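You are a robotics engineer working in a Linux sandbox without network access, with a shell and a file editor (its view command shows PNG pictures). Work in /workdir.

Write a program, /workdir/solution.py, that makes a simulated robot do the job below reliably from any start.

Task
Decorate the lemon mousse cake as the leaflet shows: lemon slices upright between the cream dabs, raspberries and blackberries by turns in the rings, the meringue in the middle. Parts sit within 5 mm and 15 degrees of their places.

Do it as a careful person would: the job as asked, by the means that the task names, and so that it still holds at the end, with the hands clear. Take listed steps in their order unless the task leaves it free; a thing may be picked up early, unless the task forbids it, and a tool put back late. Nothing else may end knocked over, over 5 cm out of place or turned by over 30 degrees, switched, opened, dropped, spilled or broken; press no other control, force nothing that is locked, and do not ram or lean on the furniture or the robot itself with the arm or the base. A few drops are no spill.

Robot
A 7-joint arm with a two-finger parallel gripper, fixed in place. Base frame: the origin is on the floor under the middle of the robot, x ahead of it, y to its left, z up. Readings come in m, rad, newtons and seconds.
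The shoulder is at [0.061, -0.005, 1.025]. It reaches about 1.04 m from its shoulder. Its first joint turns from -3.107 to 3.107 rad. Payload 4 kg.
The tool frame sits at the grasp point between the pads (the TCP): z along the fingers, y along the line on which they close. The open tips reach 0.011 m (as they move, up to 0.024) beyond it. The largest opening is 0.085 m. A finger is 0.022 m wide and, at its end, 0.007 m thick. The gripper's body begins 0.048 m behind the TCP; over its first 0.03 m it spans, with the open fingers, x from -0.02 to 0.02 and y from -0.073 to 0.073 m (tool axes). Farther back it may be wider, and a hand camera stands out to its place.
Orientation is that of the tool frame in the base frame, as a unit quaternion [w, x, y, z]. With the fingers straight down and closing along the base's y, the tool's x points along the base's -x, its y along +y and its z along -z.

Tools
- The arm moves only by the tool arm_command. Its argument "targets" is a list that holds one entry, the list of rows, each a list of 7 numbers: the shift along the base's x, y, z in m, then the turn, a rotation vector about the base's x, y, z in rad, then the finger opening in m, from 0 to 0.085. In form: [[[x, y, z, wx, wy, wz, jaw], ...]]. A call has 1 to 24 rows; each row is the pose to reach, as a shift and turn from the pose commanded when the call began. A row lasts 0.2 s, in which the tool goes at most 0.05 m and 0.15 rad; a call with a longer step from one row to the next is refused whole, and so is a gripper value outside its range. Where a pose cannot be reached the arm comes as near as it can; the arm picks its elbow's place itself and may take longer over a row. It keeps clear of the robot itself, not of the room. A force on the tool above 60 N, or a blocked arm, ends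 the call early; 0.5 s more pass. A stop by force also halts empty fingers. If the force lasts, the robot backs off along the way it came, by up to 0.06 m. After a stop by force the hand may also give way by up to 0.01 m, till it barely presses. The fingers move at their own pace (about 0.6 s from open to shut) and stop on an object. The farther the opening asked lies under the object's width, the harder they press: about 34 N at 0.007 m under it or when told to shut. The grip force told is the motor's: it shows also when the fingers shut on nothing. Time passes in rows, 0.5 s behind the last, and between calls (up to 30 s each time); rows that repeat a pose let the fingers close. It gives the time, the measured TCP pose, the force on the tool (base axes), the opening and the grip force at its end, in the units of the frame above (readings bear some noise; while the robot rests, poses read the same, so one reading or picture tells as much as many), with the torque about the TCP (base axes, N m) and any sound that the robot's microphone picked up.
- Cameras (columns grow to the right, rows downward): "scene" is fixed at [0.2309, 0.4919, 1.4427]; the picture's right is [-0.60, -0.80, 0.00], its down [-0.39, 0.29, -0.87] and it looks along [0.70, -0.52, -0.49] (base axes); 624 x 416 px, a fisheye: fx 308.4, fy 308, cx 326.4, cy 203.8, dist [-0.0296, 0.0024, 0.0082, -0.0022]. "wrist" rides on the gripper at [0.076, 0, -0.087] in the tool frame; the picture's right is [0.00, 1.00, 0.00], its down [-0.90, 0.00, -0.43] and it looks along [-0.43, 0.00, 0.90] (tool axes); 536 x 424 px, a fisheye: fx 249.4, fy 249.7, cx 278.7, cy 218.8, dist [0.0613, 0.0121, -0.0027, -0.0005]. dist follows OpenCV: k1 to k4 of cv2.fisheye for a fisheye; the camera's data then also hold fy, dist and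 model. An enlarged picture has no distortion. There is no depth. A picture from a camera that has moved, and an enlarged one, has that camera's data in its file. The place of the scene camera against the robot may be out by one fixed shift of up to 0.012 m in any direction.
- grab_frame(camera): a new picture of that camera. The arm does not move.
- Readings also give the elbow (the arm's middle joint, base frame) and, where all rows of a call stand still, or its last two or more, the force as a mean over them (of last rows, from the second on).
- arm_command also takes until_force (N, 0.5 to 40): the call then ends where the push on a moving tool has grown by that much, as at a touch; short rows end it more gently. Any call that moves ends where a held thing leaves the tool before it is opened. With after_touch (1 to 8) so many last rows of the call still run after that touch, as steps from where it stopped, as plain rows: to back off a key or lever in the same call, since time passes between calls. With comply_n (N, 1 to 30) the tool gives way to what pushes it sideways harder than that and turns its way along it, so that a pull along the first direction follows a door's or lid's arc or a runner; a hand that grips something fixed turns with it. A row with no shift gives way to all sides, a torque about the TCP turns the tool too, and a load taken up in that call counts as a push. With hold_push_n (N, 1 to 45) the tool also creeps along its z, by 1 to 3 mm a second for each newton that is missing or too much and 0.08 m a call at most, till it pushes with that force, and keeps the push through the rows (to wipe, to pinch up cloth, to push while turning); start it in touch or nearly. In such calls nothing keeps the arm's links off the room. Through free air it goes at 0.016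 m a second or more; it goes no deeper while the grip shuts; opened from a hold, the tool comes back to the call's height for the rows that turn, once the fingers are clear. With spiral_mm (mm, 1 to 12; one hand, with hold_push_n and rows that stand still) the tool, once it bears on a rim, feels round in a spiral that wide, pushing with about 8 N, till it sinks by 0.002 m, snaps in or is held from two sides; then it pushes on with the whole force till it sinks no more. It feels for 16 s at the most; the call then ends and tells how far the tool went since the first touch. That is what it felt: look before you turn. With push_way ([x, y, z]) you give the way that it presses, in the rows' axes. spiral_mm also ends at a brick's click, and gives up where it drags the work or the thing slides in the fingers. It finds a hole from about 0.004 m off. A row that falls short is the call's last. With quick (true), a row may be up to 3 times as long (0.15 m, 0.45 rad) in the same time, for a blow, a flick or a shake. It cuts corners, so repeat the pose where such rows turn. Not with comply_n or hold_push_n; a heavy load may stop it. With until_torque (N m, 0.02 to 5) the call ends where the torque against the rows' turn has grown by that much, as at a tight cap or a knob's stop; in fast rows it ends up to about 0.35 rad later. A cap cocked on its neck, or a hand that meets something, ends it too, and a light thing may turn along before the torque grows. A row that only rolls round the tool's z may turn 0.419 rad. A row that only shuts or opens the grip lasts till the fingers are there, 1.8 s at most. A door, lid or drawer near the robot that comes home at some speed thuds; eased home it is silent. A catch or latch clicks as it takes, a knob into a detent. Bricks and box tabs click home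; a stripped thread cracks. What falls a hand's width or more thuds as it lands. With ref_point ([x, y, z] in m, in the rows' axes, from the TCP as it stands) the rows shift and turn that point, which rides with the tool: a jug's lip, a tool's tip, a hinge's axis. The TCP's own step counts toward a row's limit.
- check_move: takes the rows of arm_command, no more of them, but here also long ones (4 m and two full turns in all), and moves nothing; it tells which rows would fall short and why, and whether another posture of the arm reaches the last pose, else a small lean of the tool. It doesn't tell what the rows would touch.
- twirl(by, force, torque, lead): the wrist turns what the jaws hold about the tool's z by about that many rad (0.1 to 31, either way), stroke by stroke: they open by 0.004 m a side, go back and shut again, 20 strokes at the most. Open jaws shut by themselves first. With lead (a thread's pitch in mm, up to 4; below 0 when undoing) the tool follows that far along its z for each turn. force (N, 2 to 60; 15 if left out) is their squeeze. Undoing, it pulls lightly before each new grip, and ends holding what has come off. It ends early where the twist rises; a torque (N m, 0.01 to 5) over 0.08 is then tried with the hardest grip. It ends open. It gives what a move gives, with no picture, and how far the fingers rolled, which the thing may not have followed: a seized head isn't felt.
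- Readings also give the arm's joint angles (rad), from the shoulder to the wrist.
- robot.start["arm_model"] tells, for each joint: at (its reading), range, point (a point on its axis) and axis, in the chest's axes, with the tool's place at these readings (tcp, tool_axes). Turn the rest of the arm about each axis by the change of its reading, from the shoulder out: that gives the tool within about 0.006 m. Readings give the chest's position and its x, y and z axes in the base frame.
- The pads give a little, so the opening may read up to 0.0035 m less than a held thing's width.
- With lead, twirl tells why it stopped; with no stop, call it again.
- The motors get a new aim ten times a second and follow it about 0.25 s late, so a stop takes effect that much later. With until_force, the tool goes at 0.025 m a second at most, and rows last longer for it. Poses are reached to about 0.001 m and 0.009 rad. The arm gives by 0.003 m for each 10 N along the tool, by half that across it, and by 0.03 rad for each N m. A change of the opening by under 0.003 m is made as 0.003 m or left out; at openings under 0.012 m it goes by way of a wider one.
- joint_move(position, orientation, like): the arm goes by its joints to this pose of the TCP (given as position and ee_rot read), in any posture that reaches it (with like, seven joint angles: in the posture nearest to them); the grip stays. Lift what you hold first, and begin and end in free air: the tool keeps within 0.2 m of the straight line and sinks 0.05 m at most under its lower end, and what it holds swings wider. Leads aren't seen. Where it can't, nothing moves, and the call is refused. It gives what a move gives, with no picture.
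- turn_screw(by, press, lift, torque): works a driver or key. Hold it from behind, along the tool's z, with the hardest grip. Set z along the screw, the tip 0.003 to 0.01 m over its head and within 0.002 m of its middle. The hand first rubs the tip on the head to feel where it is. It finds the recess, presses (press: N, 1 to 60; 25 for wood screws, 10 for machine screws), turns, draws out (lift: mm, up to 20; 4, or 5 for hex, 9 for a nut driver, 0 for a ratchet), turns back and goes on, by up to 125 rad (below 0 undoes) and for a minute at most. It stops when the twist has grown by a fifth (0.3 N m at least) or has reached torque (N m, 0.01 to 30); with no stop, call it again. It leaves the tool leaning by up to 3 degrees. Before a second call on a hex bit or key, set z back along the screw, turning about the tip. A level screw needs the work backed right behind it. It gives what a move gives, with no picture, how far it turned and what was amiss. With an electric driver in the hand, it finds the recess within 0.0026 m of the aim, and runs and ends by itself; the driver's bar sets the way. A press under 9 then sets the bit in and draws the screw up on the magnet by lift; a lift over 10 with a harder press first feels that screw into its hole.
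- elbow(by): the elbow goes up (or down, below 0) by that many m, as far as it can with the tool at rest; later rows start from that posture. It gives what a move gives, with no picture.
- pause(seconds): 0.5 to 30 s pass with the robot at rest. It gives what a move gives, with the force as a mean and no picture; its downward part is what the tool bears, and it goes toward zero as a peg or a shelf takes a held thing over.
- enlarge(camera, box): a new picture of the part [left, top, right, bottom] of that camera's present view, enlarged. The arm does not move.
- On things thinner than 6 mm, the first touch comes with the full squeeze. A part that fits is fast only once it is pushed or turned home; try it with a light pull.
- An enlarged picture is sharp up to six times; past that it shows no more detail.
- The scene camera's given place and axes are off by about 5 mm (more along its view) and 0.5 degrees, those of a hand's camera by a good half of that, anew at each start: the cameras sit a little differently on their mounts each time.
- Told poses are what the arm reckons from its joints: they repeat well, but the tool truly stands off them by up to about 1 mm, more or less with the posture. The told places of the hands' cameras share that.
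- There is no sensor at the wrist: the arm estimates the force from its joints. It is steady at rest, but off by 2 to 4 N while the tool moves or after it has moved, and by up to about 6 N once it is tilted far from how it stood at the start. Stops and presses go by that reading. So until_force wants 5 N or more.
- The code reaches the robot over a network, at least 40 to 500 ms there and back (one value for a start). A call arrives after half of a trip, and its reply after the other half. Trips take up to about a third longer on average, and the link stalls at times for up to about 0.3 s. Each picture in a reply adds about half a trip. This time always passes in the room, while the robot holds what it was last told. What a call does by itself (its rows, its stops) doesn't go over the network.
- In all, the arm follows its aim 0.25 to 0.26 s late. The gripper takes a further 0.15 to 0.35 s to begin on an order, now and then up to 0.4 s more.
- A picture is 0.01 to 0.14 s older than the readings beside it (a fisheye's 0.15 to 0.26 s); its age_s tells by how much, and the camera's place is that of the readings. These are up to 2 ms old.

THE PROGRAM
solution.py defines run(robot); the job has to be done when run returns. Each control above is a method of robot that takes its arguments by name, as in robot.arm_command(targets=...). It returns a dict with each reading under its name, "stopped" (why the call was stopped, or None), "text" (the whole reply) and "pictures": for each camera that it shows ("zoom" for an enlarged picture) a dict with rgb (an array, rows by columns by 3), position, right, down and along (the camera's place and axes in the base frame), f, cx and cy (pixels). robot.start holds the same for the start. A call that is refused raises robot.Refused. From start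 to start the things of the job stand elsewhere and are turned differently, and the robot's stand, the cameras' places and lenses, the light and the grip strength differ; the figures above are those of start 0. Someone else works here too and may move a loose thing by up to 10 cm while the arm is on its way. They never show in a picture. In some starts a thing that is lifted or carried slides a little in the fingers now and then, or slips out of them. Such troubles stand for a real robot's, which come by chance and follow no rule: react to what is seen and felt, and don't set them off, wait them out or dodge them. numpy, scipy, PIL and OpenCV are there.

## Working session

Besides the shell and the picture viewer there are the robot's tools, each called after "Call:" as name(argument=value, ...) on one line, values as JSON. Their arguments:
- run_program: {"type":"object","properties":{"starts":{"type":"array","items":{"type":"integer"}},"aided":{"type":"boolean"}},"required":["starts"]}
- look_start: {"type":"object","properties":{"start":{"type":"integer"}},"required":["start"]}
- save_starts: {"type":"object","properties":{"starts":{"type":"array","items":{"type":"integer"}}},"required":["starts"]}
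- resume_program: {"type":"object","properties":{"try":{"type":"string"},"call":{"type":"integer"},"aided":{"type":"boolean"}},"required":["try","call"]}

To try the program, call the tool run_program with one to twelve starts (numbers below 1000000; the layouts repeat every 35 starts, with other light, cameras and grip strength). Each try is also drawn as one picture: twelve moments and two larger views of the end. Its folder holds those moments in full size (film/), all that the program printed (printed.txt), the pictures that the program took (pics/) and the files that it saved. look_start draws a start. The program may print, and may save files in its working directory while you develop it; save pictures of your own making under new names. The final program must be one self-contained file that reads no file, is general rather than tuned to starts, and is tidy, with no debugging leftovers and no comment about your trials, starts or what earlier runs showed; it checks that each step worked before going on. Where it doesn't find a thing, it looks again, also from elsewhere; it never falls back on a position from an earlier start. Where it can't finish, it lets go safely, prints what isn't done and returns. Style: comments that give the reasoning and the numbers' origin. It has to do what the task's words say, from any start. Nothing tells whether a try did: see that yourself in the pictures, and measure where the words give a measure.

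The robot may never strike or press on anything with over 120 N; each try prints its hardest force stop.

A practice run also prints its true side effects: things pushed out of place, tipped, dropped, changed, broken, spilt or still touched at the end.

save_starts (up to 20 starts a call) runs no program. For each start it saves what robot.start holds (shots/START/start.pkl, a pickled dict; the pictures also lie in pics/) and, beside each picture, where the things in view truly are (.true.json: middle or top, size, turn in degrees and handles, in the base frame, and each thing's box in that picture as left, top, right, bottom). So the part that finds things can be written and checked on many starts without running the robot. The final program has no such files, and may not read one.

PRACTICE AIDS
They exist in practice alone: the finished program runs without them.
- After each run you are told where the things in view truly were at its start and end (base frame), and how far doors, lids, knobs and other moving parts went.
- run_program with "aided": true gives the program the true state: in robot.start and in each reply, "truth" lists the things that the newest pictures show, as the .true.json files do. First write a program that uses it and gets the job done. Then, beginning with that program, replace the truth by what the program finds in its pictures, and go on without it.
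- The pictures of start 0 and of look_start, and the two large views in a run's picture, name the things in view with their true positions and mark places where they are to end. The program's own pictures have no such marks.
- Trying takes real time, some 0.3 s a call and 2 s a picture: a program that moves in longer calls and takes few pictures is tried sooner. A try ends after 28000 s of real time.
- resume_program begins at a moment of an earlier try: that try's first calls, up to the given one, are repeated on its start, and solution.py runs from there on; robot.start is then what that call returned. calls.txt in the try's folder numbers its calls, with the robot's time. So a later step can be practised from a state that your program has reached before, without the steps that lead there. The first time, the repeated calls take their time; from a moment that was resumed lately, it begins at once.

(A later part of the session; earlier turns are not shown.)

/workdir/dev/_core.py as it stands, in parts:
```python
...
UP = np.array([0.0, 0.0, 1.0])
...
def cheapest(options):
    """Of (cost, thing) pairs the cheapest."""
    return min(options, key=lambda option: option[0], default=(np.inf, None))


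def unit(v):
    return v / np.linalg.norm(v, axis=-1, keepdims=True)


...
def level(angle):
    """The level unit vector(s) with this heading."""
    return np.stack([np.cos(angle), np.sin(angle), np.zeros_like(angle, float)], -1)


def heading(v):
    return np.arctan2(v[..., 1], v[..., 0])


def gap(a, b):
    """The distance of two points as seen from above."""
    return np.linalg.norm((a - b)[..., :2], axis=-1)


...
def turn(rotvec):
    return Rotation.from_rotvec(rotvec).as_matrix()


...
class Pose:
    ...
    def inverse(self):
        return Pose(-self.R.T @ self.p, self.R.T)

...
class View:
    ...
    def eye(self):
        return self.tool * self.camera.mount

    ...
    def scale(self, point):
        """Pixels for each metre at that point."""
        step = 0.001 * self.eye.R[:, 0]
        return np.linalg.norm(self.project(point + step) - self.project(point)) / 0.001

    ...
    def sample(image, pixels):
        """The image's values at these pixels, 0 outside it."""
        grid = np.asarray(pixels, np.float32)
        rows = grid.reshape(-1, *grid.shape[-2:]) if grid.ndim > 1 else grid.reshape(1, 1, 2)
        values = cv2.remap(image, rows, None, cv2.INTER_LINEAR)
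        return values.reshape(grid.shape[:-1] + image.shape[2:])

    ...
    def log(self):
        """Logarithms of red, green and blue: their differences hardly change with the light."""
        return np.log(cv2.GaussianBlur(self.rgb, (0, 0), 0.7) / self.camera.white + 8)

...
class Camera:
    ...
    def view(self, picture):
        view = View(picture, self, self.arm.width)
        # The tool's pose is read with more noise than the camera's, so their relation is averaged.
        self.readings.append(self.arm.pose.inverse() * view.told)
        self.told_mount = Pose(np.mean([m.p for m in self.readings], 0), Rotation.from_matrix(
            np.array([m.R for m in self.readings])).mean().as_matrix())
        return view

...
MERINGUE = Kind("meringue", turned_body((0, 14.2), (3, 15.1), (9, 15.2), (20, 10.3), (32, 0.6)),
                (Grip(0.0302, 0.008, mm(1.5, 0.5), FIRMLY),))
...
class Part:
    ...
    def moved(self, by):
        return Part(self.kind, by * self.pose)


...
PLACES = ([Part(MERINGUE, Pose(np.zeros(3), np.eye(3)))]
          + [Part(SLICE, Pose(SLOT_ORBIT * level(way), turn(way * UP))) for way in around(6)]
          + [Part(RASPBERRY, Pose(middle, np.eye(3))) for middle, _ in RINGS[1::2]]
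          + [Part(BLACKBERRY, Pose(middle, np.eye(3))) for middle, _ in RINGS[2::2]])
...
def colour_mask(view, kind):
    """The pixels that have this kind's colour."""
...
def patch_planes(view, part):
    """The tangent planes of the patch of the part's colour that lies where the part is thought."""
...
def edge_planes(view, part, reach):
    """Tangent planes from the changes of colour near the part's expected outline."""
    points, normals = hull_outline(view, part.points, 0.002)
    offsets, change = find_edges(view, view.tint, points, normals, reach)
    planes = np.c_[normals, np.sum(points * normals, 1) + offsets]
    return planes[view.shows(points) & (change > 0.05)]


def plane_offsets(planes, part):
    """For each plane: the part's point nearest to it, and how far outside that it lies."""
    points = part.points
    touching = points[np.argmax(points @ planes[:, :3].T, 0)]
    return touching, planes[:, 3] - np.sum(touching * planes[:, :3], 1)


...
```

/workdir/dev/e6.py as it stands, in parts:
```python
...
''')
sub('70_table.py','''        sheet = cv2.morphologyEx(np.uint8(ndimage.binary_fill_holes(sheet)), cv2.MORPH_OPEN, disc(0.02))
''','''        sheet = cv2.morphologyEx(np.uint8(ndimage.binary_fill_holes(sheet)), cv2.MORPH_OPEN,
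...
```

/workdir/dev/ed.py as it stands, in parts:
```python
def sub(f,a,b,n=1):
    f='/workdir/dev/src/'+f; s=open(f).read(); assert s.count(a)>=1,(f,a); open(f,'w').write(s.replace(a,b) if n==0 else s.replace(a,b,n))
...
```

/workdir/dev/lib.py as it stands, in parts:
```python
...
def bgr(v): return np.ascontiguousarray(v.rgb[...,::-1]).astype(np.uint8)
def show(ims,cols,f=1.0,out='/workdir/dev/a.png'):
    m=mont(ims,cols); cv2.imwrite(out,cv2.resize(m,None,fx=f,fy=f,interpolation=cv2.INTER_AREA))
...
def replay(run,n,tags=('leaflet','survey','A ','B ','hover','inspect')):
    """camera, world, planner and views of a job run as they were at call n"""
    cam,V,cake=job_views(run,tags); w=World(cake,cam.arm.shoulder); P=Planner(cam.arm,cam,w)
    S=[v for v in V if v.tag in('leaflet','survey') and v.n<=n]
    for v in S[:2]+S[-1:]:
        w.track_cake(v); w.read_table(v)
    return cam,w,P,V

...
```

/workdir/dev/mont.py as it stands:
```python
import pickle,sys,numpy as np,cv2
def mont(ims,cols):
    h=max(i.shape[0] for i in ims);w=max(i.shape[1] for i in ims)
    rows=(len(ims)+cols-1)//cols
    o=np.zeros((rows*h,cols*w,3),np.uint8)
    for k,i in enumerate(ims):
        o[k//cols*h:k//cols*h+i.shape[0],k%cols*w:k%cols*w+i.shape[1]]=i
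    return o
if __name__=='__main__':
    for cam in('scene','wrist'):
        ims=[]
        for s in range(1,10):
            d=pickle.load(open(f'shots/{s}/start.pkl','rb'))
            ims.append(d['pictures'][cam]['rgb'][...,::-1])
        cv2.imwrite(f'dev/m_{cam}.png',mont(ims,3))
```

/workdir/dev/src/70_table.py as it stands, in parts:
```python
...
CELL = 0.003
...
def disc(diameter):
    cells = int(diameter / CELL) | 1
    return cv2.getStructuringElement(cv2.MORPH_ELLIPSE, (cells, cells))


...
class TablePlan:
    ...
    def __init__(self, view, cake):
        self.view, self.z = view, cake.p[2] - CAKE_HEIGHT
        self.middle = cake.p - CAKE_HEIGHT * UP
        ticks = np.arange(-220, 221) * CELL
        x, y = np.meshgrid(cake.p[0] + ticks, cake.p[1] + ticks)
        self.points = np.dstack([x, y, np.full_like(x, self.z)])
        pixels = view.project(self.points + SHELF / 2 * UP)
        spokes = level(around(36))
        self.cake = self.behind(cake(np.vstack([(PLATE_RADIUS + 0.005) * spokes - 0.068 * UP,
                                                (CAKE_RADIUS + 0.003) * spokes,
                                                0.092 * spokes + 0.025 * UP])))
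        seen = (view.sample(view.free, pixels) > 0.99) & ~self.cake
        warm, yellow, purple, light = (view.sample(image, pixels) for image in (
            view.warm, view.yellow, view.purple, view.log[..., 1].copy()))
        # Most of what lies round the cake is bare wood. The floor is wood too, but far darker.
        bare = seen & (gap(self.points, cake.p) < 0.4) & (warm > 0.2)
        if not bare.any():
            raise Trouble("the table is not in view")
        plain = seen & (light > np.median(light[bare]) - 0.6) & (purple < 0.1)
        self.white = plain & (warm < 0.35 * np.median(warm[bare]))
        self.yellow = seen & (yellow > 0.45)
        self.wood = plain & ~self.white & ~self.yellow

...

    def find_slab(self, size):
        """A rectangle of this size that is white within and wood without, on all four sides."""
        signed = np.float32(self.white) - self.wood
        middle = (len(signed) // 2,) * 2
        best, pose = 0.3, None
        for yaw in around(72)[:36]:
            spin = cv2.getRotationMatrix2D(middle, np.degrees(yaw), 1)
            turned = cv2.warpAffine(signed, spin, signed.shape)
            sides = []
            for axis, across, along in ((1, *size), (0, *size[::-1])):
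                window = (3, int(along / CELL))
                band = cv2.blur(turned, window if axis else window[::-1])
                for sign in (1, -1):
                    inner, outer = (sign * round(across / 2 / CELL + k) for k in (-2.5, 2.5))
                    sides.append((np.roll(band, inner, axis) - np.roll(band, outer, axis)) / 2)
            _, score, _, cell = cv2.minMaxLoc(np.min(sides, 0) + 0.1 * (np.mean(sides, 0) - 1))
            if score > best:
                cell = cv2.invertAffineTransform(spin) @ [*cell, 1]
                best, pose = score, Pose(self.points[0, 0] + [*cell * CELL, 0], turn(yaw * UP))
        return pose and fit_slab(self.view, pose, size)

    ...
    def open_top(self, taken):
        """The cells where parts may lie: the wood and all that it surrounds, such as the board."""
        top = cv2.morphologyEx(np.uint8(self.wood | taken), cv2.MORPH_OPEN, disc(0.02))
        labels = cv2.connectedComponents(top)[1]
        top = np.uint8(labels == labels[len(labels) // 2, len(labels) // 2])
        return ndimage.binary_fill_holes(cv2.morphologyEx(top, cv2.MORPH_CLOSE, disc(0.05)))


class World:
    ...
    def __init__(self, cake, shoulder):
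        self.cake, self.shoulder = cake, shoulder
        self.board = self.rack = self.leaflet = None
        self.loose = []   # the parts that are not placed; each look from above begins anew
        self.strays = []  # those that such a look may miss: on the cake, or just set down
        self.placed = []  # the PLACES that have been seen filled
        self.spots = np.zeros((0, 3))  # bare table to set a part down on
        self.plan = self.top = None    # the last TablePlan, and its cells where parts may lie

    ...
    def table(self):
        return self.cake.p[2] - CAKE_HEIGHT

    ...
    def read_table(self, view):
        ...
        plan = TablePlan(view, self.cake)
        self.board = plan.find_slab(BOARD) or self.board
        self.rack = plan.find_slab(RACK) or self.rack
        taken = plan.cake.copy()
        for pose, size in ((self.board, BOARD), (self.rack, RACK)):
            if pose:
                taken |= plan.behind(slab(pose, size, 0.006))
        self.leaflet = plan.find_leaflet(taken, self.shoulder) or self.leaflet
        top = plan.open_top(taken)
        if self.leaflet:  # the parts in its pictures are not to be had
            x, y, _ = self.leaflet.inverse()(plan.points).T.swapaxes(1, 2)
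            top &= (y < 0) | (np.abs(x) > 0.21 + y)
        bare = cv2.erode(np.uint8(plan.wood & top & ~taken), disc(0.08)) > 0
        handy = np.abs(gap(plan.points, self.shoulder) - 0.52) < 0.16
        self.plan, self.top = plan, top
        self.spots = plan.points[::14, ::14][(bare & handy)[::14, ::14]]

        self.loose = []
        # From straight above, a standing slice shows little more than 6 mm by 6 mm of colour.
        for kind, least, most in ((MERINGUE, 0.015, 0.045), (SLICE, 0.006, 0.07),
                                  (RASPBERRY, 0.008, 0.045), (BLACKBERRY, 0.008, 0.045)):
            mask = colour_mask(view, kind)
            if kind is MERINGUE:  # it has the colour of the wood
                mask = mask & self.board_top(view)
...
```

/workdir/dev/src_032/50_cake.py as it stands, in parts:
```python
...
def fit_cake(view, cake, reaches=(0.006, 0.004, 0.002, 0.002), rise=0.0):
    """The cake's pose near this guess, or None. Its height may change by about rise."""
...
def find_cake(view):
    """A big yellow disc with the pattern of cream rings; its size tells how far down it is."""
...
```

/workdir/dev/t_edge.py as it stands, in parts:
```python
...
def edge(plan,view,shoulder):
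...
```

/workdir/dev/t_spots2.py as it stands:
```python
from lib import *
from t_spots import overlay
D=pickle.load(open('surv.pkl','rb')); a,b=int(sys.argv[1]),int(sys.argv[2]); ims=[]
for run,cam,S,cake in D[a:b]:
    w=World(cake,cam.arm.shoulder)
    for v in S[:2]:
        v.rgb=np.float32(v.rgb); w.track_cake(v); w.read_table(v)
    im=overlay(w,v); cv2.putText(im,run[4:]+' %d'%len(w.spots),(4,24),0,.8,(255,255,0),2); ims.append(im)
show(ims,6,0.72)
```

```bash
cd /workdir/dev; python - <<'E'
from ed import *
sub('70_table.py','''        seen = (view.sample(view.free, pixels) > 0.99) & ~self.cake
        warm, yellow, purple, light = (view.sample(image, pixels) for image in (
            view.warm, view.yellow, view.purple, view.log[..., 1].copy()))
        # Most of what lies round the cake is bare wood. The floor is wood too, but far darker.
''','''        seen = (view.sample(view.free, pixels) > 0.99) & ~self.cake
        warm, yellow, purple, light = (view.sample(image, pixels) for image in (
            view.warm, view.yellow, view.purple, view.log[..., 1].copy()))
        self.darkening = -np.dstack([*np.gradient(light)[::-1], 0 * light]) * seen[..., None]
        # Most of what lies round the cake is bare wood. The floor is wood too, but mostly darker.
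''')
sub('70_table.py','''    def find_slab(self, size):
''','''    def find_edge(self, shoulder):
        """The table's front edge, as a cost and a frame on it whose x points off the table.

        Where the floor mirrors a lamp it has the table's colour, but the edge is still by far the
        longest straight line at which it gets darker towards the robot.
        """
        steep = np.linalg.norm(self.darkening, axis=2) > 0.06  # more than the wood's grain
        points, falls = self.points[steep] - self.middle, unit(self.darkening[steep])
        lines = []
        for way in heading(shoulder - self.middle) + np.arange(-1, 1, 0.01):
            out = level(way)
            votes, far = np.histogram(points @ out, np.arange(0.05, 0.5, CELL), weights=falls @ out)
            votes = np.convolve(votes, np.ones(3), "same")
            lines.append((-votes.max(), Pose(self.middle + far[votes.argmax()] * out,
                                             turn(way * UP))))
        return cheapest(lines)

    def find_slab(self, size):
''')
sub('70_table.py','''        self.board = self.rack = self.leaflet = None
''','''        self.board = self.rack = self.leaflet = None
        self.edge = np.inf, None  # the table's front edge, from the view that showed most of it
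''')
sub('70_table.py','''        top = plan.open_top(taken)
''','''        self.edge = cheapest([self.edge, plan.find_edge(self.shoulder)])
        top = plan.open_top(taken) & (self.edge[1].inverse()(plan.points)[..., 0] < 0)
''')
sub('70_table.py','''        bare = cv2.erode(np.uint8(plan.wood & top & ~taken), disc(0.08)) > 0
''','''        # A spot is 40 mm from all things, for the fingers, and 60 mm from the edges: berries roll.
        bare = (cv2.erode(np.uint8(plan.wood & ~taken), disc(0.08))
                & cv2.erode(np.uint8(top), disc(0.12))) > 0
''')
E
./py t_spots2.py 14 44
```

```text
(no output)
```

View /workdir/dev/a.png

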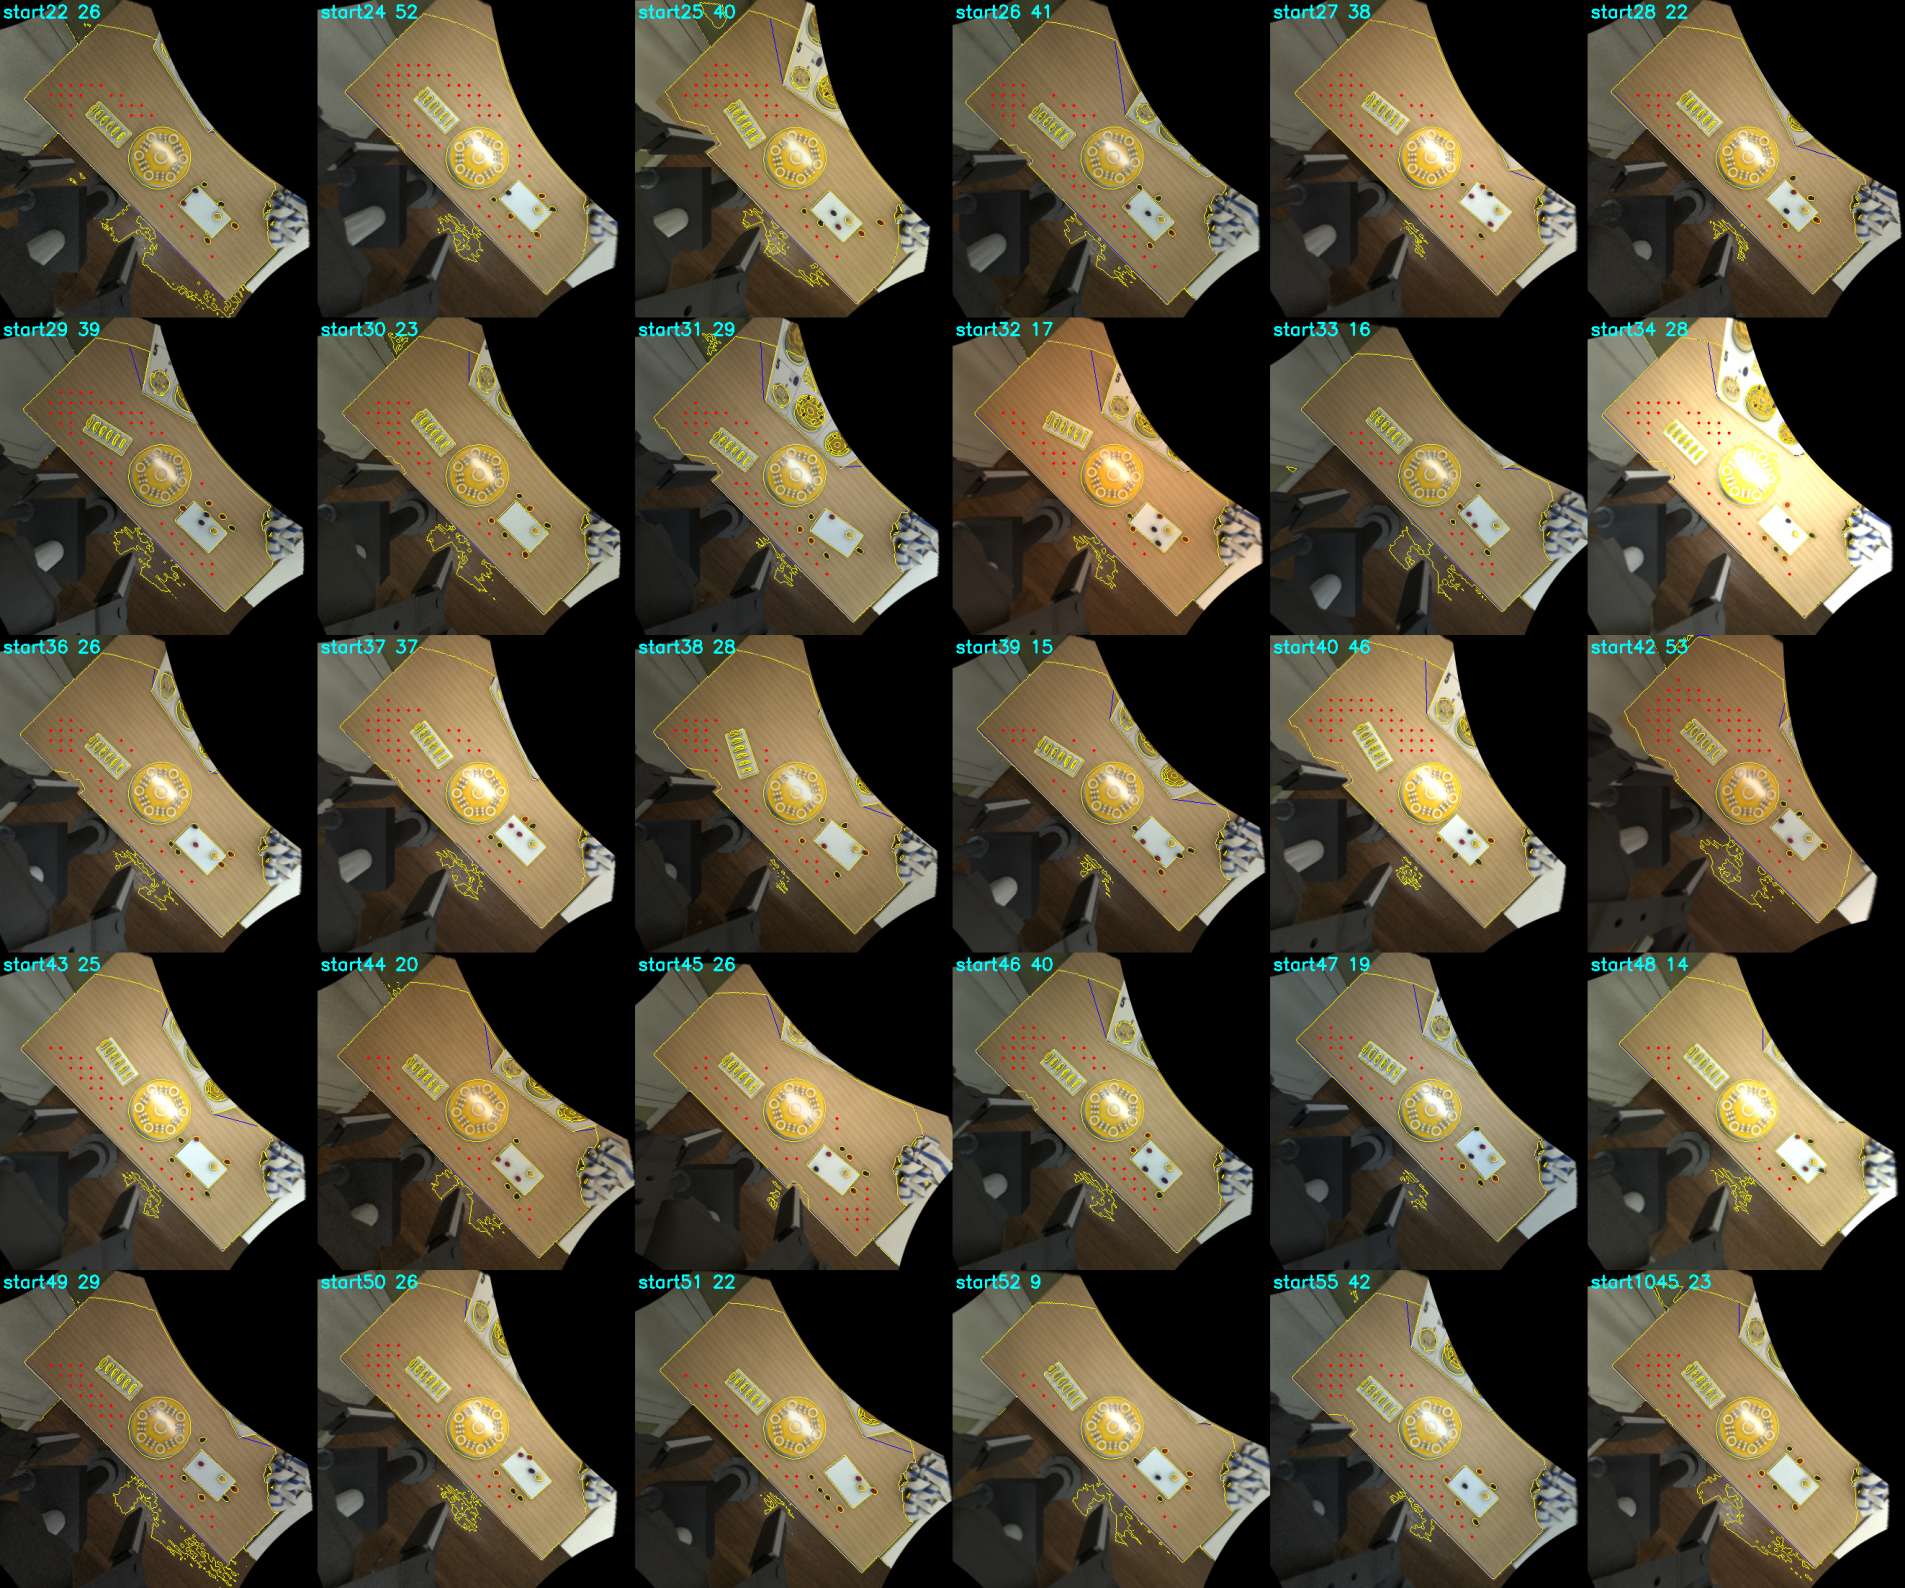

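```bash
cd /workdir/dev; python - <<'E'
from ed import *
sub('70_table.py','''        handy = np.abs(gap(plan.points, self.shoulder) - 0.52) < 0.16
''','''        handy = np.abs(gap(plan.points, self.shoulder) - 0.53) < 0.17  # room to lean either way
''')
sub('70_table.py','plan.points[::14, ::14][(bare & handy)[::14, ::14]]','plan.points[::12, ::12][(bare & handy)[::12, ::12]]')
E
cat src/50_cake.py; cat > t_r33.py <<'E'
from lib import *
cam,w,P,V=replay('033_start1045',46,('leaflet','survey','side meringue','over'))
S=[v for v in V if v.tag=='side meringue']; print([v.n for v in S])
ims=[]
for v in S:
    if v.n in (44,46,86,88):
        c=fit_cake(v,w.cake); f=find_cake(v)
        print(v.n,v.eye.p, None if c is None else (c.p-w.cake.p)*1e3, f and f.p); ims.append(cv2.resize(bgr(v),(400,400)))
show(ims,4)
E
./py t_r33.py
```

```text
# ------------------------------------------------------------------ the cake

# The cake's frame has its origin in the middle of the glaze and its x along a slice's slot.
# The sizes were measured in hand-camera pictures from several sides.
CAKE_RADIUS, CAKE_HEIGHT, PLATE_RADIUS = 0.100, 0.078, 0.1165
RING_ORBIT, RING_RADIUS, CENTRE_RING_RADIUS, CREAM_RADIUS = 0.076, 0.0144, 0.0204, 0.0033
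SLOT_ORBIT, DAB_HEIGHT = 0.067, 0.010
RINGS = ([(np.zeros(3), CENTRE_RING_RADIUS)]
         + [(RING_ORBIT * level(a + np.pi / 6), RING_RADIUS) for a in around(6)])


def cake_edges(view, cake, reach):
    """The glaze's edges at the rim and the cream rings: points, normals, offsets, weights."""
    parts = [tube_outline(view, cake(-0.0013 * UP), CAKE_RADIUS, 0, 120, 1)]
    for middle, radius in RINGS:
        for side in (1, -1):
            points, normals = tube_outline(view, cake(middle + 0.0027 * UP), radius,
                                           CREAM_RADIUS, 36, side)
            parts.append((points, -normals))
    points, normals = map(np.vstack, zip(*parts))
    shown = view.shows(points)
    if shown.sum() < 60:
        raise Trouble("the cake is not in view")
    points, normals = points[shown], normals[shown]
    offsets, fall = find_edges(view, view.yellow, points, normals, reach)
    return points, normals, offsets, 1.0 * (fall > 0.15)


def fit_cake(view, cake, reaches=(0.006, 0.004, 0.002, 0.002), rise=0.0):
    """The cake's pose near this guess, or None. Its height may change by about rise."""
    noise = 0.0003 + 0.3 / view.scale(cake.p)
    try:
        for reach in reaches:
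            points, normals, offsets, weights = cake_edges(view, cake, reach)
            cake = cake.nudged(robust_step(lever_rows(points, normals, cake.p), offsets, weights,
                                           noise, np.array([0.01, 0.01, rise, 0, 0, 0.1])))
        _, _, offsets, weights = cake_edges(view, cake, 0.003)
    except Trouble:
        return None
    # Glare and the parts on the cake hide up to half of the edges; a wrong pose meets a fifth.
    return cake if np.mean(weights * (np.abs(offsets) < 2 * noise)) > 0.4 else None


def circle_through(points):
    """Middle and radius of the circle on which most of these points lie."""
    def circle(some):
        x, y, c = np.linalg.lstsq(np.c_[2 * some, np.ones(len(some))], np.sum(some ** 2, 1))[0]
        return np.array([x, y]), np.sqrt(max(c + x * x + y * y, 1e-9))

    def near(middle, radius):
        return np.abs(np.linalg.norm(points - middle, axis=1) - radius) < 0.012 * np.ptp(points)

    points, random = points - (mean := points.mean(0)), np.random.default_rng(0)
    on = max((near(*circle(random.choice(points, 3))) for _ in range(150)), key=np.sum)
    middle, radius = circle(points[on])
    return middle + mean, radius


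def find_cake(view):
    """A big yellow disc with the pattern of cream rings; its size tells how far down it is."""
    for threshold in (0.55, 0.65, 0.45):
        mask = np.uint8((view.yellow > threshold) * view.free)
        contours = cv2.findContours(mask, cv2.RETR_EXTERNAL, cv2.CHAIN_APPROX_NONE)[0]
        for contour in sorted((c for c in contours if len(c) > 150), key=len, reverse=True)[:3]:
            rim = view.on_level(contour[:, 0], view.eye.p[2] - 1) - view.eye.p
            middle, radius = circle_through(rim[:, :2])
            top = view.eye.p + np.r_[middle, -1] * CAKE_RADIUS / radius
            if not 0.12 < view.eye.p[2] - top[2] < 0.6:
                continue
            spokes = level(around(24))
            cream = np.vstack([m + r * spokes + 0.004 * UP for m, r in RINGS[1:]])
            glaze = np.vstack([m + 0.4 * r * spokes for m, r in RINGS[1:]])

            def contrast(cake):
                return (view.sample(view.yellow, view.project(cake(glaze))).sum()
                        - view.sample(view.yellow, view.project(cake(cream))).sum())

            guess = max((Pose(top, turn(yaw * UP)) for yaw in around(40) / 6), key=contrast)
            cake = fit_cake(view, guess, rise=0.01)
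            if cake is not None:
                return cake
    return None


def fingertip_outline(view):
    """Points and normals round the pads: 22 mm wide, 7 mm thick, with corners rounded by 5 mm."""
    tip, arc = tip_depth(view.opening), np.linspace(0, np.pi / 2, 7)
    corner = np.c_[0.006 + 0.005 * np.cos(arc), tip - 0.005 + 0.005 * np.sin(arc)]
    face = np.vstack([corner, [0.011, tip - 0.037]])
    face = np.vstack([face, face * [-1, 1]])
    parts = []
    for side in (1, -1):
        pad = np.vstack([np.insert(face, 1, side * (view.opening / 2 + y), 1)
                         for y in (0.0002, 0.0072)])
        points, normals = hull_outline(view, view.tool(pad), 0.001)
        # Only towards the gap and the tip is there no finger behind the pad.
        clear = ((side * normals @ view.tool.R[:, 1] < 0.3)
                 & (view.tool.inverse()(points)[:, 2] > tip - 0.022))
        parts.append((points[clear], normals[clear]))
    return map(np.vstack, zip(*parts))


def fingertip_edges(view, reach):
    """The pads' outlines as the picture has them. In red, all behind them is brighter than they."""
    points, normals = fingertip_outline(view)
    offsets, rise = find_edges(view, -view.log[..., 0], points, normals, reach)
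    return points, normals, offsets, 1.0 * (rise > 0.15)


def fingertip_shift(view):
    """The shift of the camera in the tool frame, up to 15 mm, that best explains the pads."""
    points, normals = fingertip_outline(view)
    shifts = np.array(list(product(np.arange(-15, 16) * 0.001, repeat=3)))
    points = points - (shifts @ view.tool.R.T)[:, None]
    red = cv2.GaussianBlur(view.log[..., 0], (0, 0), 0.0003 * view.scale(view.tool.p))
    outside, inside = (view.sample(red, view.project(points + by * normals))
                       for by in (0.0005, -0.0005))
    return shifts[np.argmax(np.clip(outside - inside, -0.3, 0.3).sum(1))]


def calibrate(camera, cake_views, finger_view):
    """Fits the camera's mount and the cake together, and returns the cake.

    The cake, seen from several sides, tells how the camera is turned. The fingertips tell
    where it sits, to a quarter of a millimetre. The mount is told to about 3 mm and 0.3 degrees.
    """
    camera.mount = camera.told_mount
    camera.mount = camera.mount.shifted(fingertip_shift(finger_view))
    cake, again = map(find_cake, cake_views)
    # The camera's turn puts the two up to 8 mm apart; more means that the cake has been moved.
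    if cake is None or again is None or gap(cake.p, again.p) > 0.015:
        raise Trouble("the cake is not where it was")
    freedom = np.array([0.01, 0.01, 0.01, 0, 0, 0.1] + [0.004] * 3 + [0.006] * 3)
    for reach in (0.008, 0.005, 0.003, 0.002, 0.002, 0.0015):
        rows, offsets, weights = [], [], []
        for view in cake_views + [finger_view]:
            on_hand = view is finger_view
            points, normals, offset, weight = (fingertip_edges(view, 0.0015) if on_hand
                                               else cake_edges(view, cake, reach))
            by_eye = -lever_rows(points, normals, view.eye.p)
            rows.append(np.hstack([lever_rows(points, normals, cake.p) * (not on_hand),
                                   by_eye[:, :3] @ view.tool.R, by_eye[:, 3:] @ view.tool.R]))
            offsets.append(offset)
            # The pads' edges are some ten times truer than those of piped cream.
            weights.append(weight * (100 if on_hand else 1))
        step = robust_step(np.vstack(rows), np.concatenate(offsets), np.concatenate(weights),
                           0.0004, freedom)
        cake, camera.mount = cake.nudged(step[:6]), camera.mount.nudged(step[6:])
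    checks = [fit_cake(view, cake) for view in cake_views]
    _, _, offset, weight = fingertip_edges(finger_view, 0.0015)
    if (any(check is None or gap(check.p, cake.p) > 0.001 for check in checks)
            or np.mean(weight * (np.abs(offset) < 0.0003)) < 0.6):  # a true fit meets 0.9
        raise Trouble("the camera's mount could not be measured")
    # The top of the cream rings is as good as white, which gives the colour cast.
    tops = cake(np.vstack([m + r * level(around(24)) + 0.006 * UP for m, r in RINGS]))
    cream = np.median(np.vstack([view.sample(view.rgb, view.project(tops))[view.shows(tops)]
                                 for view in cake_views]), 0)
    camera.white = cream / cream.mean()
    return cake


[44, 46, 50, 52, 56, 58, 66, 68, 76, 78, 86, 88]
44 [0.5428 0.461  1.0476] [0.0359 0.0497 0.    ] None
46 [0.6886 0.279  1.0469] [ 0.3055 -0.2924  0.    ] None
86 [0.6122 0.4534 1.0473] [ 0.0179 -0.199   0.    ] None
88 [0.5837 0.1937 1.0469] [ 0.0792 -0.835   0.    ] None
```

View /workdir/dev/a.png

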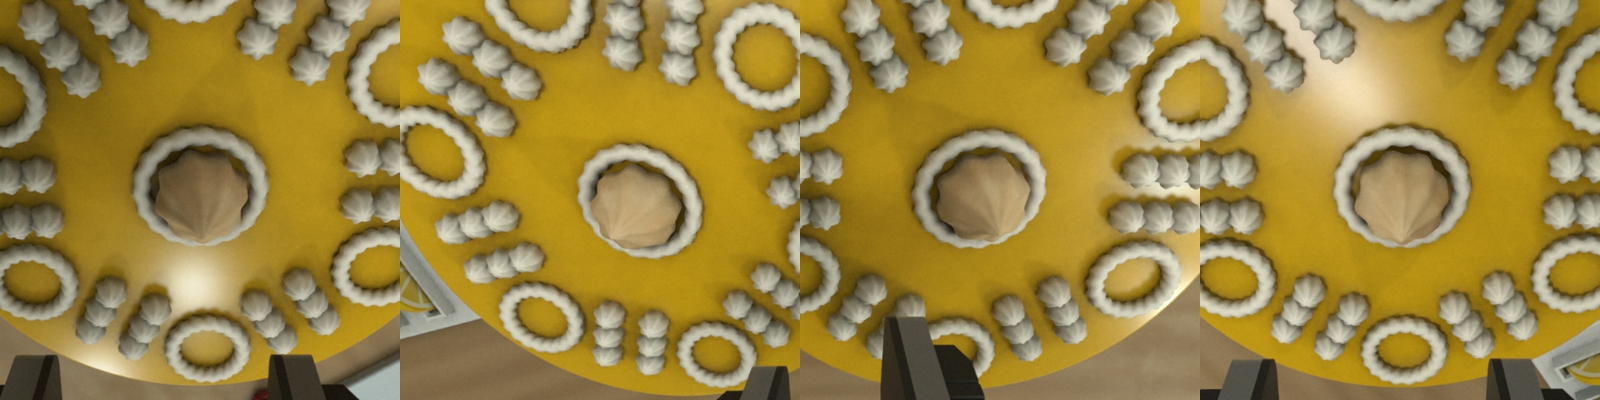

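```bash
cd /workdir/dev; cat src/60_parts.py; cat src/40_edges.py
```

```text
# ------------------------------------------------------------------ the parts

def turned_body(*profile):
    """Points on a round body from (height, radius) pairs in mm."""
    return np.vstack([r * level(around(24)) + h * UP for h, r in profile]) / 1000


def half_disc(length, thickness, height):
    arc = np.linspace(0, np.pi, 25)
    return np.vstack([np.c_[length / 2 * np.cos(arc), np.full(25, y), height * np.sin(arc)]
                      for y in (-thickness / 2, thickness / 2)])


DROPS = (0.0015, 0.0025, 0.0035)  # heights to let go from: the arm's own errors reach 1 mm


@dataclass(eq=False)
class Grip:
    """A way to close the fingers on a part. The openings follow from its width there."""
    width: float
    waist: float  # the height on the part's axis at which the pads bear
    bites: tuple  # how far the tips may reach past that point, best first
    presses: tuple  # how far under the width to ask for, in turn, until the part is felt
    alongs: tuple = (0, 0.003, -0.003)  # how far from the pads' middle the point may lie
    turns: tuple = ((0, 0, 0),)  # turns of the part that bring the closing line to y
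    fall: float = DROPS[-1]  # the greatest height from which it may be let go over the table
    cost: float = 0.0

    @property
    def wide(self):
        """To go round the part: it is measured to 2 mm, and the arm strays by 1 mm."""
        return self.width + 0.011

    @property
    def free(self):
        """To let go: the fingers stop up to 1 mm off, and the pads spring back."""
        return self.width + (0.0065 if self.width > 0.01 else 0.009)

    @property
    def near(self):
        """Just clear of it. Changes under 3 mm and openings under 12 mm are not made as asked."""
        return max(self.width + 0.003, 0.016)


@dataclass(eq=False)
class Kind:
    """A kind of part. Its frame has the origin in the middle of its foot and z upwards."""
    name: str
    body: np.ndarray  # points whose hull is its outline
    grips: tuple

    @property
    def middle(self):
        return 0.45 * self.body[:, 2].max() * UP


def mm(*lengths):
    return tuple(length / 1000 for length in lengths)


# The shapes were measured in hand-camera pictures from several sides. The pads bear on the
# widest part of the round things, and on a slice above the rack's pockets and the cream.
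BERRY = turned_body((30, 8.3), (80, 9), (200, 9.6), (350, 9.8), (500, 9.6), (650, 9), (800, 7.7),
                    (920, 5.4), (990, 3.7))  # heights in thousandths of the whole
GENTLY = mm(0.1, 0.2, 0.3, 0.3, 0.4, 0.4, 0.5, 0.5, 0.6, 0.6)  # 1 mm under gives 20 N
FIRMLY = mm(0.4, 0.4, 0.6, 0.8, 1.1, 1.5, 2.0, 2.5, 3.0)
RASPBERRY = Kind("raspberry", BERRY * [1, 1, 0.021], (Grip(0.0196, 0.008, mm(3, 2, 1), GENTLY),))
BLACKBERRY = Kind("blackberry", BERRY * [1, 1, 0.025], (Grip(0.0196, 0.009, mm(3, 2, 1), GENTLY),))
MERINGUE = Kind("meringue", turned_body((0, 14.2), (3, 15.1), (9, 15.2), (20, 10.3), (32, 0.6)),
                (Grip(0.0302, 0.008, mm(1.5, 0.5), FIRMLY),))
QUARTER = np.pi / 2
SLICE = Kind("lemon slice", half_disc(0.050, 0.005, 0.025), (
    Grip(0.005, 0.019, mm(5, 3, 1, -1.5), FIRMLY),  # by its faces
    # One that lies flat is taken by its two ends with the pads' corners, and tipped upright.
    # The pads then reach 12 mm and more below its foot, so it has to fall that far.
    Grip(0.050, 0.0005, mm(4, 2, 1, -1.5), FIRMLY, mm(0, 6, -6, 9.6, -9.6), ((0, 0, QUARTER),),
         fall=0.016, cost=0.5),
    # If its ends cannot be got at, it is first moved elsewhere by its foot and its top.
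    Grip(0.025, 0.0125, mm(4, 3, 2), FIRMLY, mm(0, 6, -6),
         ((QUARTER, 0, 0), (-QUARTER, 0, 0)), cost=0.5)))


@dataclass(eq=False)
class Part:
    kind: Kind
    pose: Pose
    grip: Grip = None  # if it is held

    @property
    def middle(self):
        return self.pose(self.kind.middle)

    @property
    def axis(self):
        return self.pose.R[:, 2]

    @property
    def tilt(self):
        return angle_between(self.axis, UP)

    @property
    def upright(self):
        return self.tilt < 0.01

    @property
    def points(self):
        return self.pose(self.kind.body)

    def moved(self, by):
        return Part(self.kind, by * self.pose)


# The parts as they are to stand, in the cake's frame and in the order of the leaflet's steps.
PLACES = ([Part(MERINGUE, Pose(np.zeros(3), np.eye(3)))]
          + [Part(SLICE, Pose(SLOT_ORBIT * level(way), turn(way * UP))) for way in around(6)]
          + [Part(RASPBERRY, Pose(middle, np.eye(3))) for middle, _ in RINGS[1::2]]
          + [Part(BLACKBERRY, Pose(middle, np.eye(3))) for middle, _ in RINGS[2::2]])


def apart(a, b):
    return np.linalg.norm(a.middle - b.middle)


def times(part, parts):
    """How many of the parts lie at about the same place as this one."""
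    return sum(apart(part, other) < 0.02 for other in parts)


def sits(part, goal):
    """Whether the part is within the task's 5 mm and 15 degrees, less the errors of measuring."""
    askew = abs(part.pose.R[:, 0] @ goal.pose.R[:, 1]) if part.kind is SLICE else 0
    return part.kind is goal.kind and part.upright and apart(part, goal) < 0.0038 and askew < 0.2


def colour_mask(view, kind):
    """The pixels that have this kind's colour."""
    if kind is SLICE:
        return view.yellow > 0.38
    if kind is MERINGUE:
        return (view.warm > 0.18) & (view.purple < 0.05) & (view.yellow < 0.5)
    red = (view.purple > 0.18) & (view.warm > 0.6)
    if kind is RASPBERRY:
        return red
    # A blackberry's shaded side is hardly purple, so being dark counts too.
    green = view.log[..., 1]
    dark = np.clip(np.median(green[view.free > 0]) - green, 0, 1.6)
    return (view.purple + 0.05 * dark > 0.11) & ~ndimage.binary_dilation(red, iterations=3)


def blobs(view, mask, near, bridge, least, speck=0.0012):
    """The mask's patches as arrays of pixels. Sizes are in m, as they show at the point near."""
    scale = view.scale(near)
    mask = np.uint8(mask * view.free)
    speck = max(1, int(speck * scale))
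    mask = cv2.morphologyEx(mask, cv2.MORPH_OPEN, np.ones((speck, speck)))
    joined = cv2.distanceTransform(1 - mask, cv2.DIST_L2, 3) <= bridge / 2 * scale
    count, labels = cv2.connectedComponents(np.uint8(joined))
    v, u = np.nonzero(mask)
    patches = (np.c_[u, v][labels[v, u] == k] for k in range(1, count))
    return [patch for patch in patches if len(patch) > (least * scale) ** 2]


def tangent_planes(view, pixels):
    """Planes through the camera that touch a patch all round, as rows of normal and distance.

    Where the hand or the picture's border cuts the patch there is no plane.
    """
    corners = cv2.convexHull(pixels.astype(np.int32))[:, 0]
    rays = view.rays(corners)
    middle = unit(rays.mean(0))
    right = unit(np.cross(view.eye.R[:, 1], middle))
    ways = level(around(32)) @ np.array([right, np.cross(middle, right), middle])
    reach = rays / (rays @ middle)[:, None] @ ways.T
    normals = unit(ways - reach.max(0)[:, None] * middle)
    whole = view.sample(cv2.erode(view.free, np.ones((5, 5))), corners[reach.argmax(0)]) > 0.99
    return np.c_[normals, normals @ view.eye.p][whole]


def patch_planes(view, part):
    """The tangent planes of the patch of the part's colour that lies where the part is thought."""
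    mask, speck = colour_mask(view, part.kind), 0.0012
    if part.kind is MERINGUE:
        # Glare on the glaze has its colour too, but lies beyond a seam of shadow; and where
        # cream and glaze blur into each other, there are thin lines of it.
        size = int(0.005 * view.scale(part.middle)) | 1
        seam = cv2.morphologyEx(view.log[..., 0].copy(), cv2.MORPH_BLACKHAT, np.ones((size, size)))
        mask, speck = mask & (seam < 0.14), 0.004
    # A highlight may cut a slice's rind in two, some 10 mm apart; the next slice is 26 mm off.
    patches = blobs(view, mask, part.middle, 0.015 if part.kind is SLICE else 0.002, 0.008, speck)
    expected = view.project(part.middle)
    patch = min(patches, key=lambda p: np.linalg.norm(p.mean(0) - expected), default=None)
    if patch is None or np.linalg.norm(patch.mean(0) - expected) > 0.025 * view.scale(part.middle):
        raise Trouble(f"the {part.kind.name} is not where it was")
    return tangent_planes(view, patch)


def edge_planes(view, part, reach):
    """Tangent planes from the changes of colour near the part's expected outline."""
    points, normals = hull_outline(view, part.points, 0.002)
    offsets, change = find_edges(view, view.tint, points, normals, reach)
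    planes = np.c_[normals, np.sum(points * normals, 1) + offsets]
    return planes[view.shows(points) & (change > 0.05)]


def plane_offsets(planes, part):
    """For each plane: the part's point nearest to it, and how far outside that it lies."""
    points = part.points
    touching = points[np.argmax(points @ planes[:, :3].T, 0)]
    return touching, planes[:, 3] - np.sum(touching * planes[:, :3], 1)


def fit_planes(planes, part, shift, twist):
    """The part moved into the planes, and the typical misfit. shift and twist are its freedom."""
    if not len(planes):
        return part, np.inf
    for _ in range(5):
        touching, offsets = plane_offsets(planes, part)
        # The last unknown is by how much the patches are too big or too small all round.
        rows = np.c_[lever_rows(touching, planes[:, :3], part.pose.p), np.ones(len(planes))]
        step = robust_step(rows, offsets, 1.0, 0.0006, np.r_[shift, twist, 0.0001])
        part = Part(part.kind, part.pose.nudged(step[:6]))
    offsets = plane_offsets(planes, part)[1] - step[6]
    return part, np.sqrt(np.mean(np.minimum(offsets ** 2, 0.002 ** 2)))


def tilted(tilt, way):
    """A part's axes when it is tipped by tilt about its x, which points towards heading way."""
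    return turn(way * UP) @ turn(tilt * level(0.0))


@lru_cache
def attitudes(kind):
    """A berry may have any lean. A meringue that does not stand lies on its cone."""
    tilts = range(110, 151, 10) if kind is MERINGUE else range(0, 121, 10)
    return np.array([tilted(np.radians(tilt), way) for tilt in tilts for way in around(36)])


def search_planes(planes, kind):
    """The pose, of all that the part may have, that fits the planes best, and its misfit."""
    normals, axes = planes[:, :3], attitudes(kind)
    rest = planes[:, 3] - np.array([(normals @ R @ kind.body.T).max(1) for R in axes])
    places = rest @ np.linalg.pinv(normals).T
    misfit = np.abs(rest - places @ normals.T).mean(1)
    return min((fit_planes(planes, Part(kind, Pose(places[k], axes[k])), [0.01] * 3, [0.2] * 3)
                for k in np.argsort(misfit)[:40:4]), key=lambda fit: fit[1])


def outline_shown(view, part, band, shifts=np.zeros((1, 3))):
    """For each shift of the part: the share of its outline where its colour changes within band."""
    points, normals = hull_outline(view, part.points, 0.002)
    inner, outer = (view.project(points + shifts[:, None] + by * normals) for by in (-band, band))
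    tint = cv2.GaussianBlur(view.tint, (0, 0), 0.0003 * view.scale(part.middle))
    change = np.linalg.norm(view.sample(tint, inner) - view.sample(tint, outer), axis=-1)
    coloured = view.sample(colour_mask(view, part.kind) * view.free, inner)
    return np.mean(np.minimum(change / 0.1, 1) * coloured, 1)


def trace_meringue(views, near, floors):
    """The meringue, standing, leaning or lying within 40 mm of a point, by its faint outline."""
    shifts = np.array(list(product(np.arange(-20, 21) * 0.002, np.arange(-20, 21) * 0.002, [0])))
    # On the plate's rim it leans by 0.6 rad; on its cone it lies at 2.16 rad.
    leans = [tilted(tilt, way)
             for tilt, ways in ((0, 1), (0.6, 8), (2.16, 18)) for way in around(ways)]
    guesses, fits = [], []
    for R, floor in product(leans, floors):
        x, y, _ = near - R @ MERINGUE.middle
        pose = Pose(np.array([x, y, floor - (MERINGUE.body @ R[2]).min()]), R)
        shown = sum(outline_shown(view, Part(MERINGUE, pose), 0.0015, shifts) for view in views)
        guesses.append((shown.max(), Part(MERINGUE, pose.shifted(shifts[shown.argmax()]))))
    for _, part in sorted(guesses, key=lambda guess: guess[0])[-12:]:
        twist = [0 if part.upright else 0.1] * 3
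        for reach in (0.003, 0.002):
            planes = np.vstack([edge_planes(view, part, reach) for view in views])
            part, _ = fit_planes(planes, part, [0.003, 0.003, 0.001], twist)
        # Held upright, the fit has less freedom to follow the piped ridges; that costs it 0.04.
        shown = np.mean([outline_shown(view, part, 0.0006) for view in views]) + 0.04 * part.upright
        fits.append((-shown, part))
    shown, part = cheapest(fits)
    say('   trace', -shown)  #DBG
    if -shown < 0.55:  # the meringue gives 0.6 to 0.8, other things up to 0.5
        raise Trouble("the meringue is not where it seemed")
    return part


# ------------------------------------------------------------------ fitting outlines

def hull_outline(view, points, spacing):
    """Points along the outline of a convex body in this view, and their outward normals."""
    order = cv2.convexHull(np.float32(view.project(points)), returnPoints=False)[:, 0]
    corners = points[np.r_[order, order[0]]]
    pixels = view.project(corners)
    run = np.r_[0, np.cumsum(np.linalg.norm(np.diff(pixels, axis=0), axis=1))]
    step = spacing * view.scale(points.mean(0))
    at = np.arange(step / 2, run[-1], step)
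    side = np.searchsorted(run, at) - 1
    along = corners[side + 1] - corners[side]
    outline = corners[side] + along * ((at - run[side]) / np.diff(run)[side])[:, None]
    normals = unit(np.cross(along, outline - view.eye.p))
    outward = np.sign(np.sum(normals * (outline - points.mean(0)), 1))
    return outline, normals * outward[:, None]


def tube_outline(view, middle, radius, thickness, count, side):
    """The outer (side 1) or inner (side -1) outline of a level ring of round section."""
    spokes = level(around(count))
    line = middle + radius * spokes
    normals = side * unit(np.cross(line - view.eye.p, np.cross(UP, spokes)))
    return line + thickness * normals, normals


def find_edges(view, image, points, normals, reach):
    """Along each normal: how far off the image falls most steeply, and by how much.

    In an image of several channels a change of any sign counts.
    """
    pixel = 1 / view.scale(points.mean(0))
    reach = max(reach, 2 * pixel)
    step = max(pixel / 2, reach / 16)
    blur = max(1.2 * pixel, reach / 8) / step
    count = int(reach / step + 2 * blur)
    offsets = np.arange(-count, count + 1) * step
    pixels = view.project(points[:, None] + offsets[:, None] * normals[:, None])
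    slope = ndimage.gaussian_filter1d(view.sample(image, pixels), blur, 1, 1, mode="nearest")
    slope = -slope if image.ndim == 2 else np.linalg.norm(slope, axis=2)
    # Of two like edges the nearer one wins.
    best = np.argmax((slope * (1 - 0.4 * (offsets / offsets[-1]) ** 2))[:, 1:-1], 1) + 1
    before, peak, after = (slope[np.arange(len(best)), best + k] for k in (-1, 0, 1))
    shift = np.clip((before - after) / np.minimum(2 * (before - 2 * peak + after), -1e-9), -1, 1)
    return offsets[best] + step * shift, peak * blur * np.sqrt(2 * np.pi)


def lever_rows(points, normals, origin):
    """How far each point goes along its normal for a shift and a turn about origin."""
    return np.hstack([normals, np.cross(points - origin, normals)])


def robust_step(rows, offsets, weights, noise, freedom):
    """Least squares that lose interest in offsets far beyond noise.

    freedom is how far each unknown is expected to be off; 0 holds it fixed.
    """
    scaled, step = rows * freedom, np.zeros(rows.shape[1])
    for width in (8, 4, 2, 1, 1, 1):
        w = weights / (1 + ((offsets - scaled @ step) / (width * noise)) ** 2) ** 2 / noise ** 2
        step = np.linalg.solve(scaled.T * w @ scaled + np.eye(len(step)), scaled.T * w @ offsets)
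    return step * freedom
```

```bash
cd /workdir/dev; cat > t_r33.py <<'E'
from lib import *
cam,w,P,V=replay('033_start1045',46,('leaflet','survey','side meringue','over'))
S=[v for v in V if v.tag=='side meringue']
ims=[];part=PLACES[0].moved(w.cake)
for v in S:
    if v.n in (44,46,86,88):
        mask=colour_mask(v,MERINGUE); size = int(0.005 * v.scale(part.middle)) | 1
        seam = cv2.morphologyEx(v.log[..., 0].copy(), cv2.MORPH_BLACKHAT, np.ones((size, size)))
        im=bgr(v); im[mask&(seam<0.14)]//=2; im[...,0][mask&(seam<0.14)]=255
        try: pl=patch_planes(v,part); print(v.n,len(pl),np.round(plane_offsets(pl,part)[1]*1e3,1))
        except Trouble as e: print(v.n,e)
        pl=edge_planes(v,part,0.004); print('  edge',np.round(plane_offsets(pl,part)[1]*1e3,1))
        ims.append(cv2.resize(im,(400,400)))
show(ims,4)
E
./py t_r33.py; cat t_mer.py | head -30; grep -l "meringue is not seen" ../runs/0[23]*/printed.txt ../runs/0[23]*/out.txt; grep -c "DOUBT meringue" ../runs/0[23]*/out.txt | grep -v ":0"
```

```text
44 the meringue is not where it was
  edge [1.8 0.9 0.8 1.5 4.7 4.3 4.1 2.8 1.8 2.  1.7 1.3 1.5 2.  2.  3.2 4.1 4.2 4.7 0.2 0.8 1.2 1.3 2.3 2.1 2.1 2.5 2.  2.5 1.7 1.9 1.8 1.2 1.6 1.4 1.  1.5 1.3 1.4 2.1 1.7 2.2
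 2.2 2.2 2.4 2.3 2.5 1.8]
46 32 [-0.5 -0.2  0.   0.8  1.2  1.2  0.9  0.1  0.   0.1 -0.3 -1.  -1.3 -1.2 -0.4  0.3  0.1 -0.1 -0.3  0.   0.3 -0.4 -1.4 -1.2 -1.6 -1.9 -2.1 -1.5 -1.4 -1.5 -1.2 -0.6]
  edge [2.4 2.1 2.3 2.  1.6 1.6 0.9 0.7 4.7 4.5 4.2 3.9 2.7 1.8 1.9 1.6 1.1 1.3 1.8 1.9 2.1 3.7 4.1 4.1 4.7 0.2 0.  1.  1.3 2.2 2.3 2.1 2.6 1.9 2.7 2.3 2.  2.2 1.4 1.4 1.9 1.6
 1.7 1.9 1.4 1.6 2.2 2.1 2.7 2.2]
86 32 [ 0.7  0.6  1.2  0.9  0.7  0.2  0.2  0.1 -0.4  0.3  0.9 -0.  -0.4  0.2  0.3 -0.3 -1.4 -1.4 -1.4 -1.8 -2.5 -2.4 -2.1 -2.2 -2.3 -1.2 -0.3 -0.1 -0.3  0.2  0.8  1. ]
  edge [2.  0.9 1.1 4.8 4.5 3.2 3.  2.3 1.4 1.9 1.9 1.6 2.1 3.  3.2 4.2 1.4 4.7 0.7 0.3 0.7 1.7 1.7 2.6 1.8 2.3 2.  1.9 2.  1.3 1.5 1.5 0.9 1.3 1.5 1.1 1.4 1.5 1.5 2.2 2.2 2.2
 2.3 2.1 2.4 2.2 2.2 2.1 1.9]
88 32 [ 0.2  0.1 -0.6 -1.3 -1.6 -1.1 -1.  -1.4 -1.3 -0.8 -0.2  0.3  0.6 -0.   0.3  0.2 -0.5 -0.9 -0.6 -0.6 -1.1 -2.  -1.9 -1.8 -2.3 -1.8 -1.  -0.7 -0.9 -0.4  0.3  0.6]
  edge [ 1.   0.1  0.1  4.7  4.4  3.8  3.6  2.3  1.4  1.6  1.3  0.8  1.2  1.7  1.7  2.9  3.8  4.   4.4  0.5  0.9  1.8  1.4  2.   2.4 -0.5  3.   2.5  2.9  2.3  2.2  2.4  1.8
  2.1  1.9  1.5  2.   1.7  1.9  2.4  2.   2.6  2.3  2.5  2.4  2.5  2.   1.5]
from lib import *
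import _core
from multiprocessing import Pool
def one(run):
    cam,w,P,V=replay(run,20,('leaflet','survey','A mer','B mer')); out=[]
    A=[v for v in V if v.tag=='A meringue']; B=[v for v in V if v.tag=='B meringue']
    for a,b in zip(A,B):
        _core._Rec.truth=b.truth; _core._OUT.clear(); T=thing(b,'meringue')
        if not T: continue
        g=Part(MERINGUE,Pose(T[0]['centre']-MERINGUE.middle+[0.002,-0.002,-0.003],np.eye(3)))
        with suppress(Trouble): w.locate(g,[a,b])
        out.append(run+_core._OUT[-1][44:])
    return out
with Pool(2) as p:
    for r in p.imap(one,[os.path.basename(r) for r in sorted(glob.glob('/workdir/runs/01[5-8]*')) if '017_start8' not in r]): print('\n'.join(r))
../runs/033_start1045/printed.txt
../runs/033_start1045/out.txt
../runs/025_start22/out.txt:1
```

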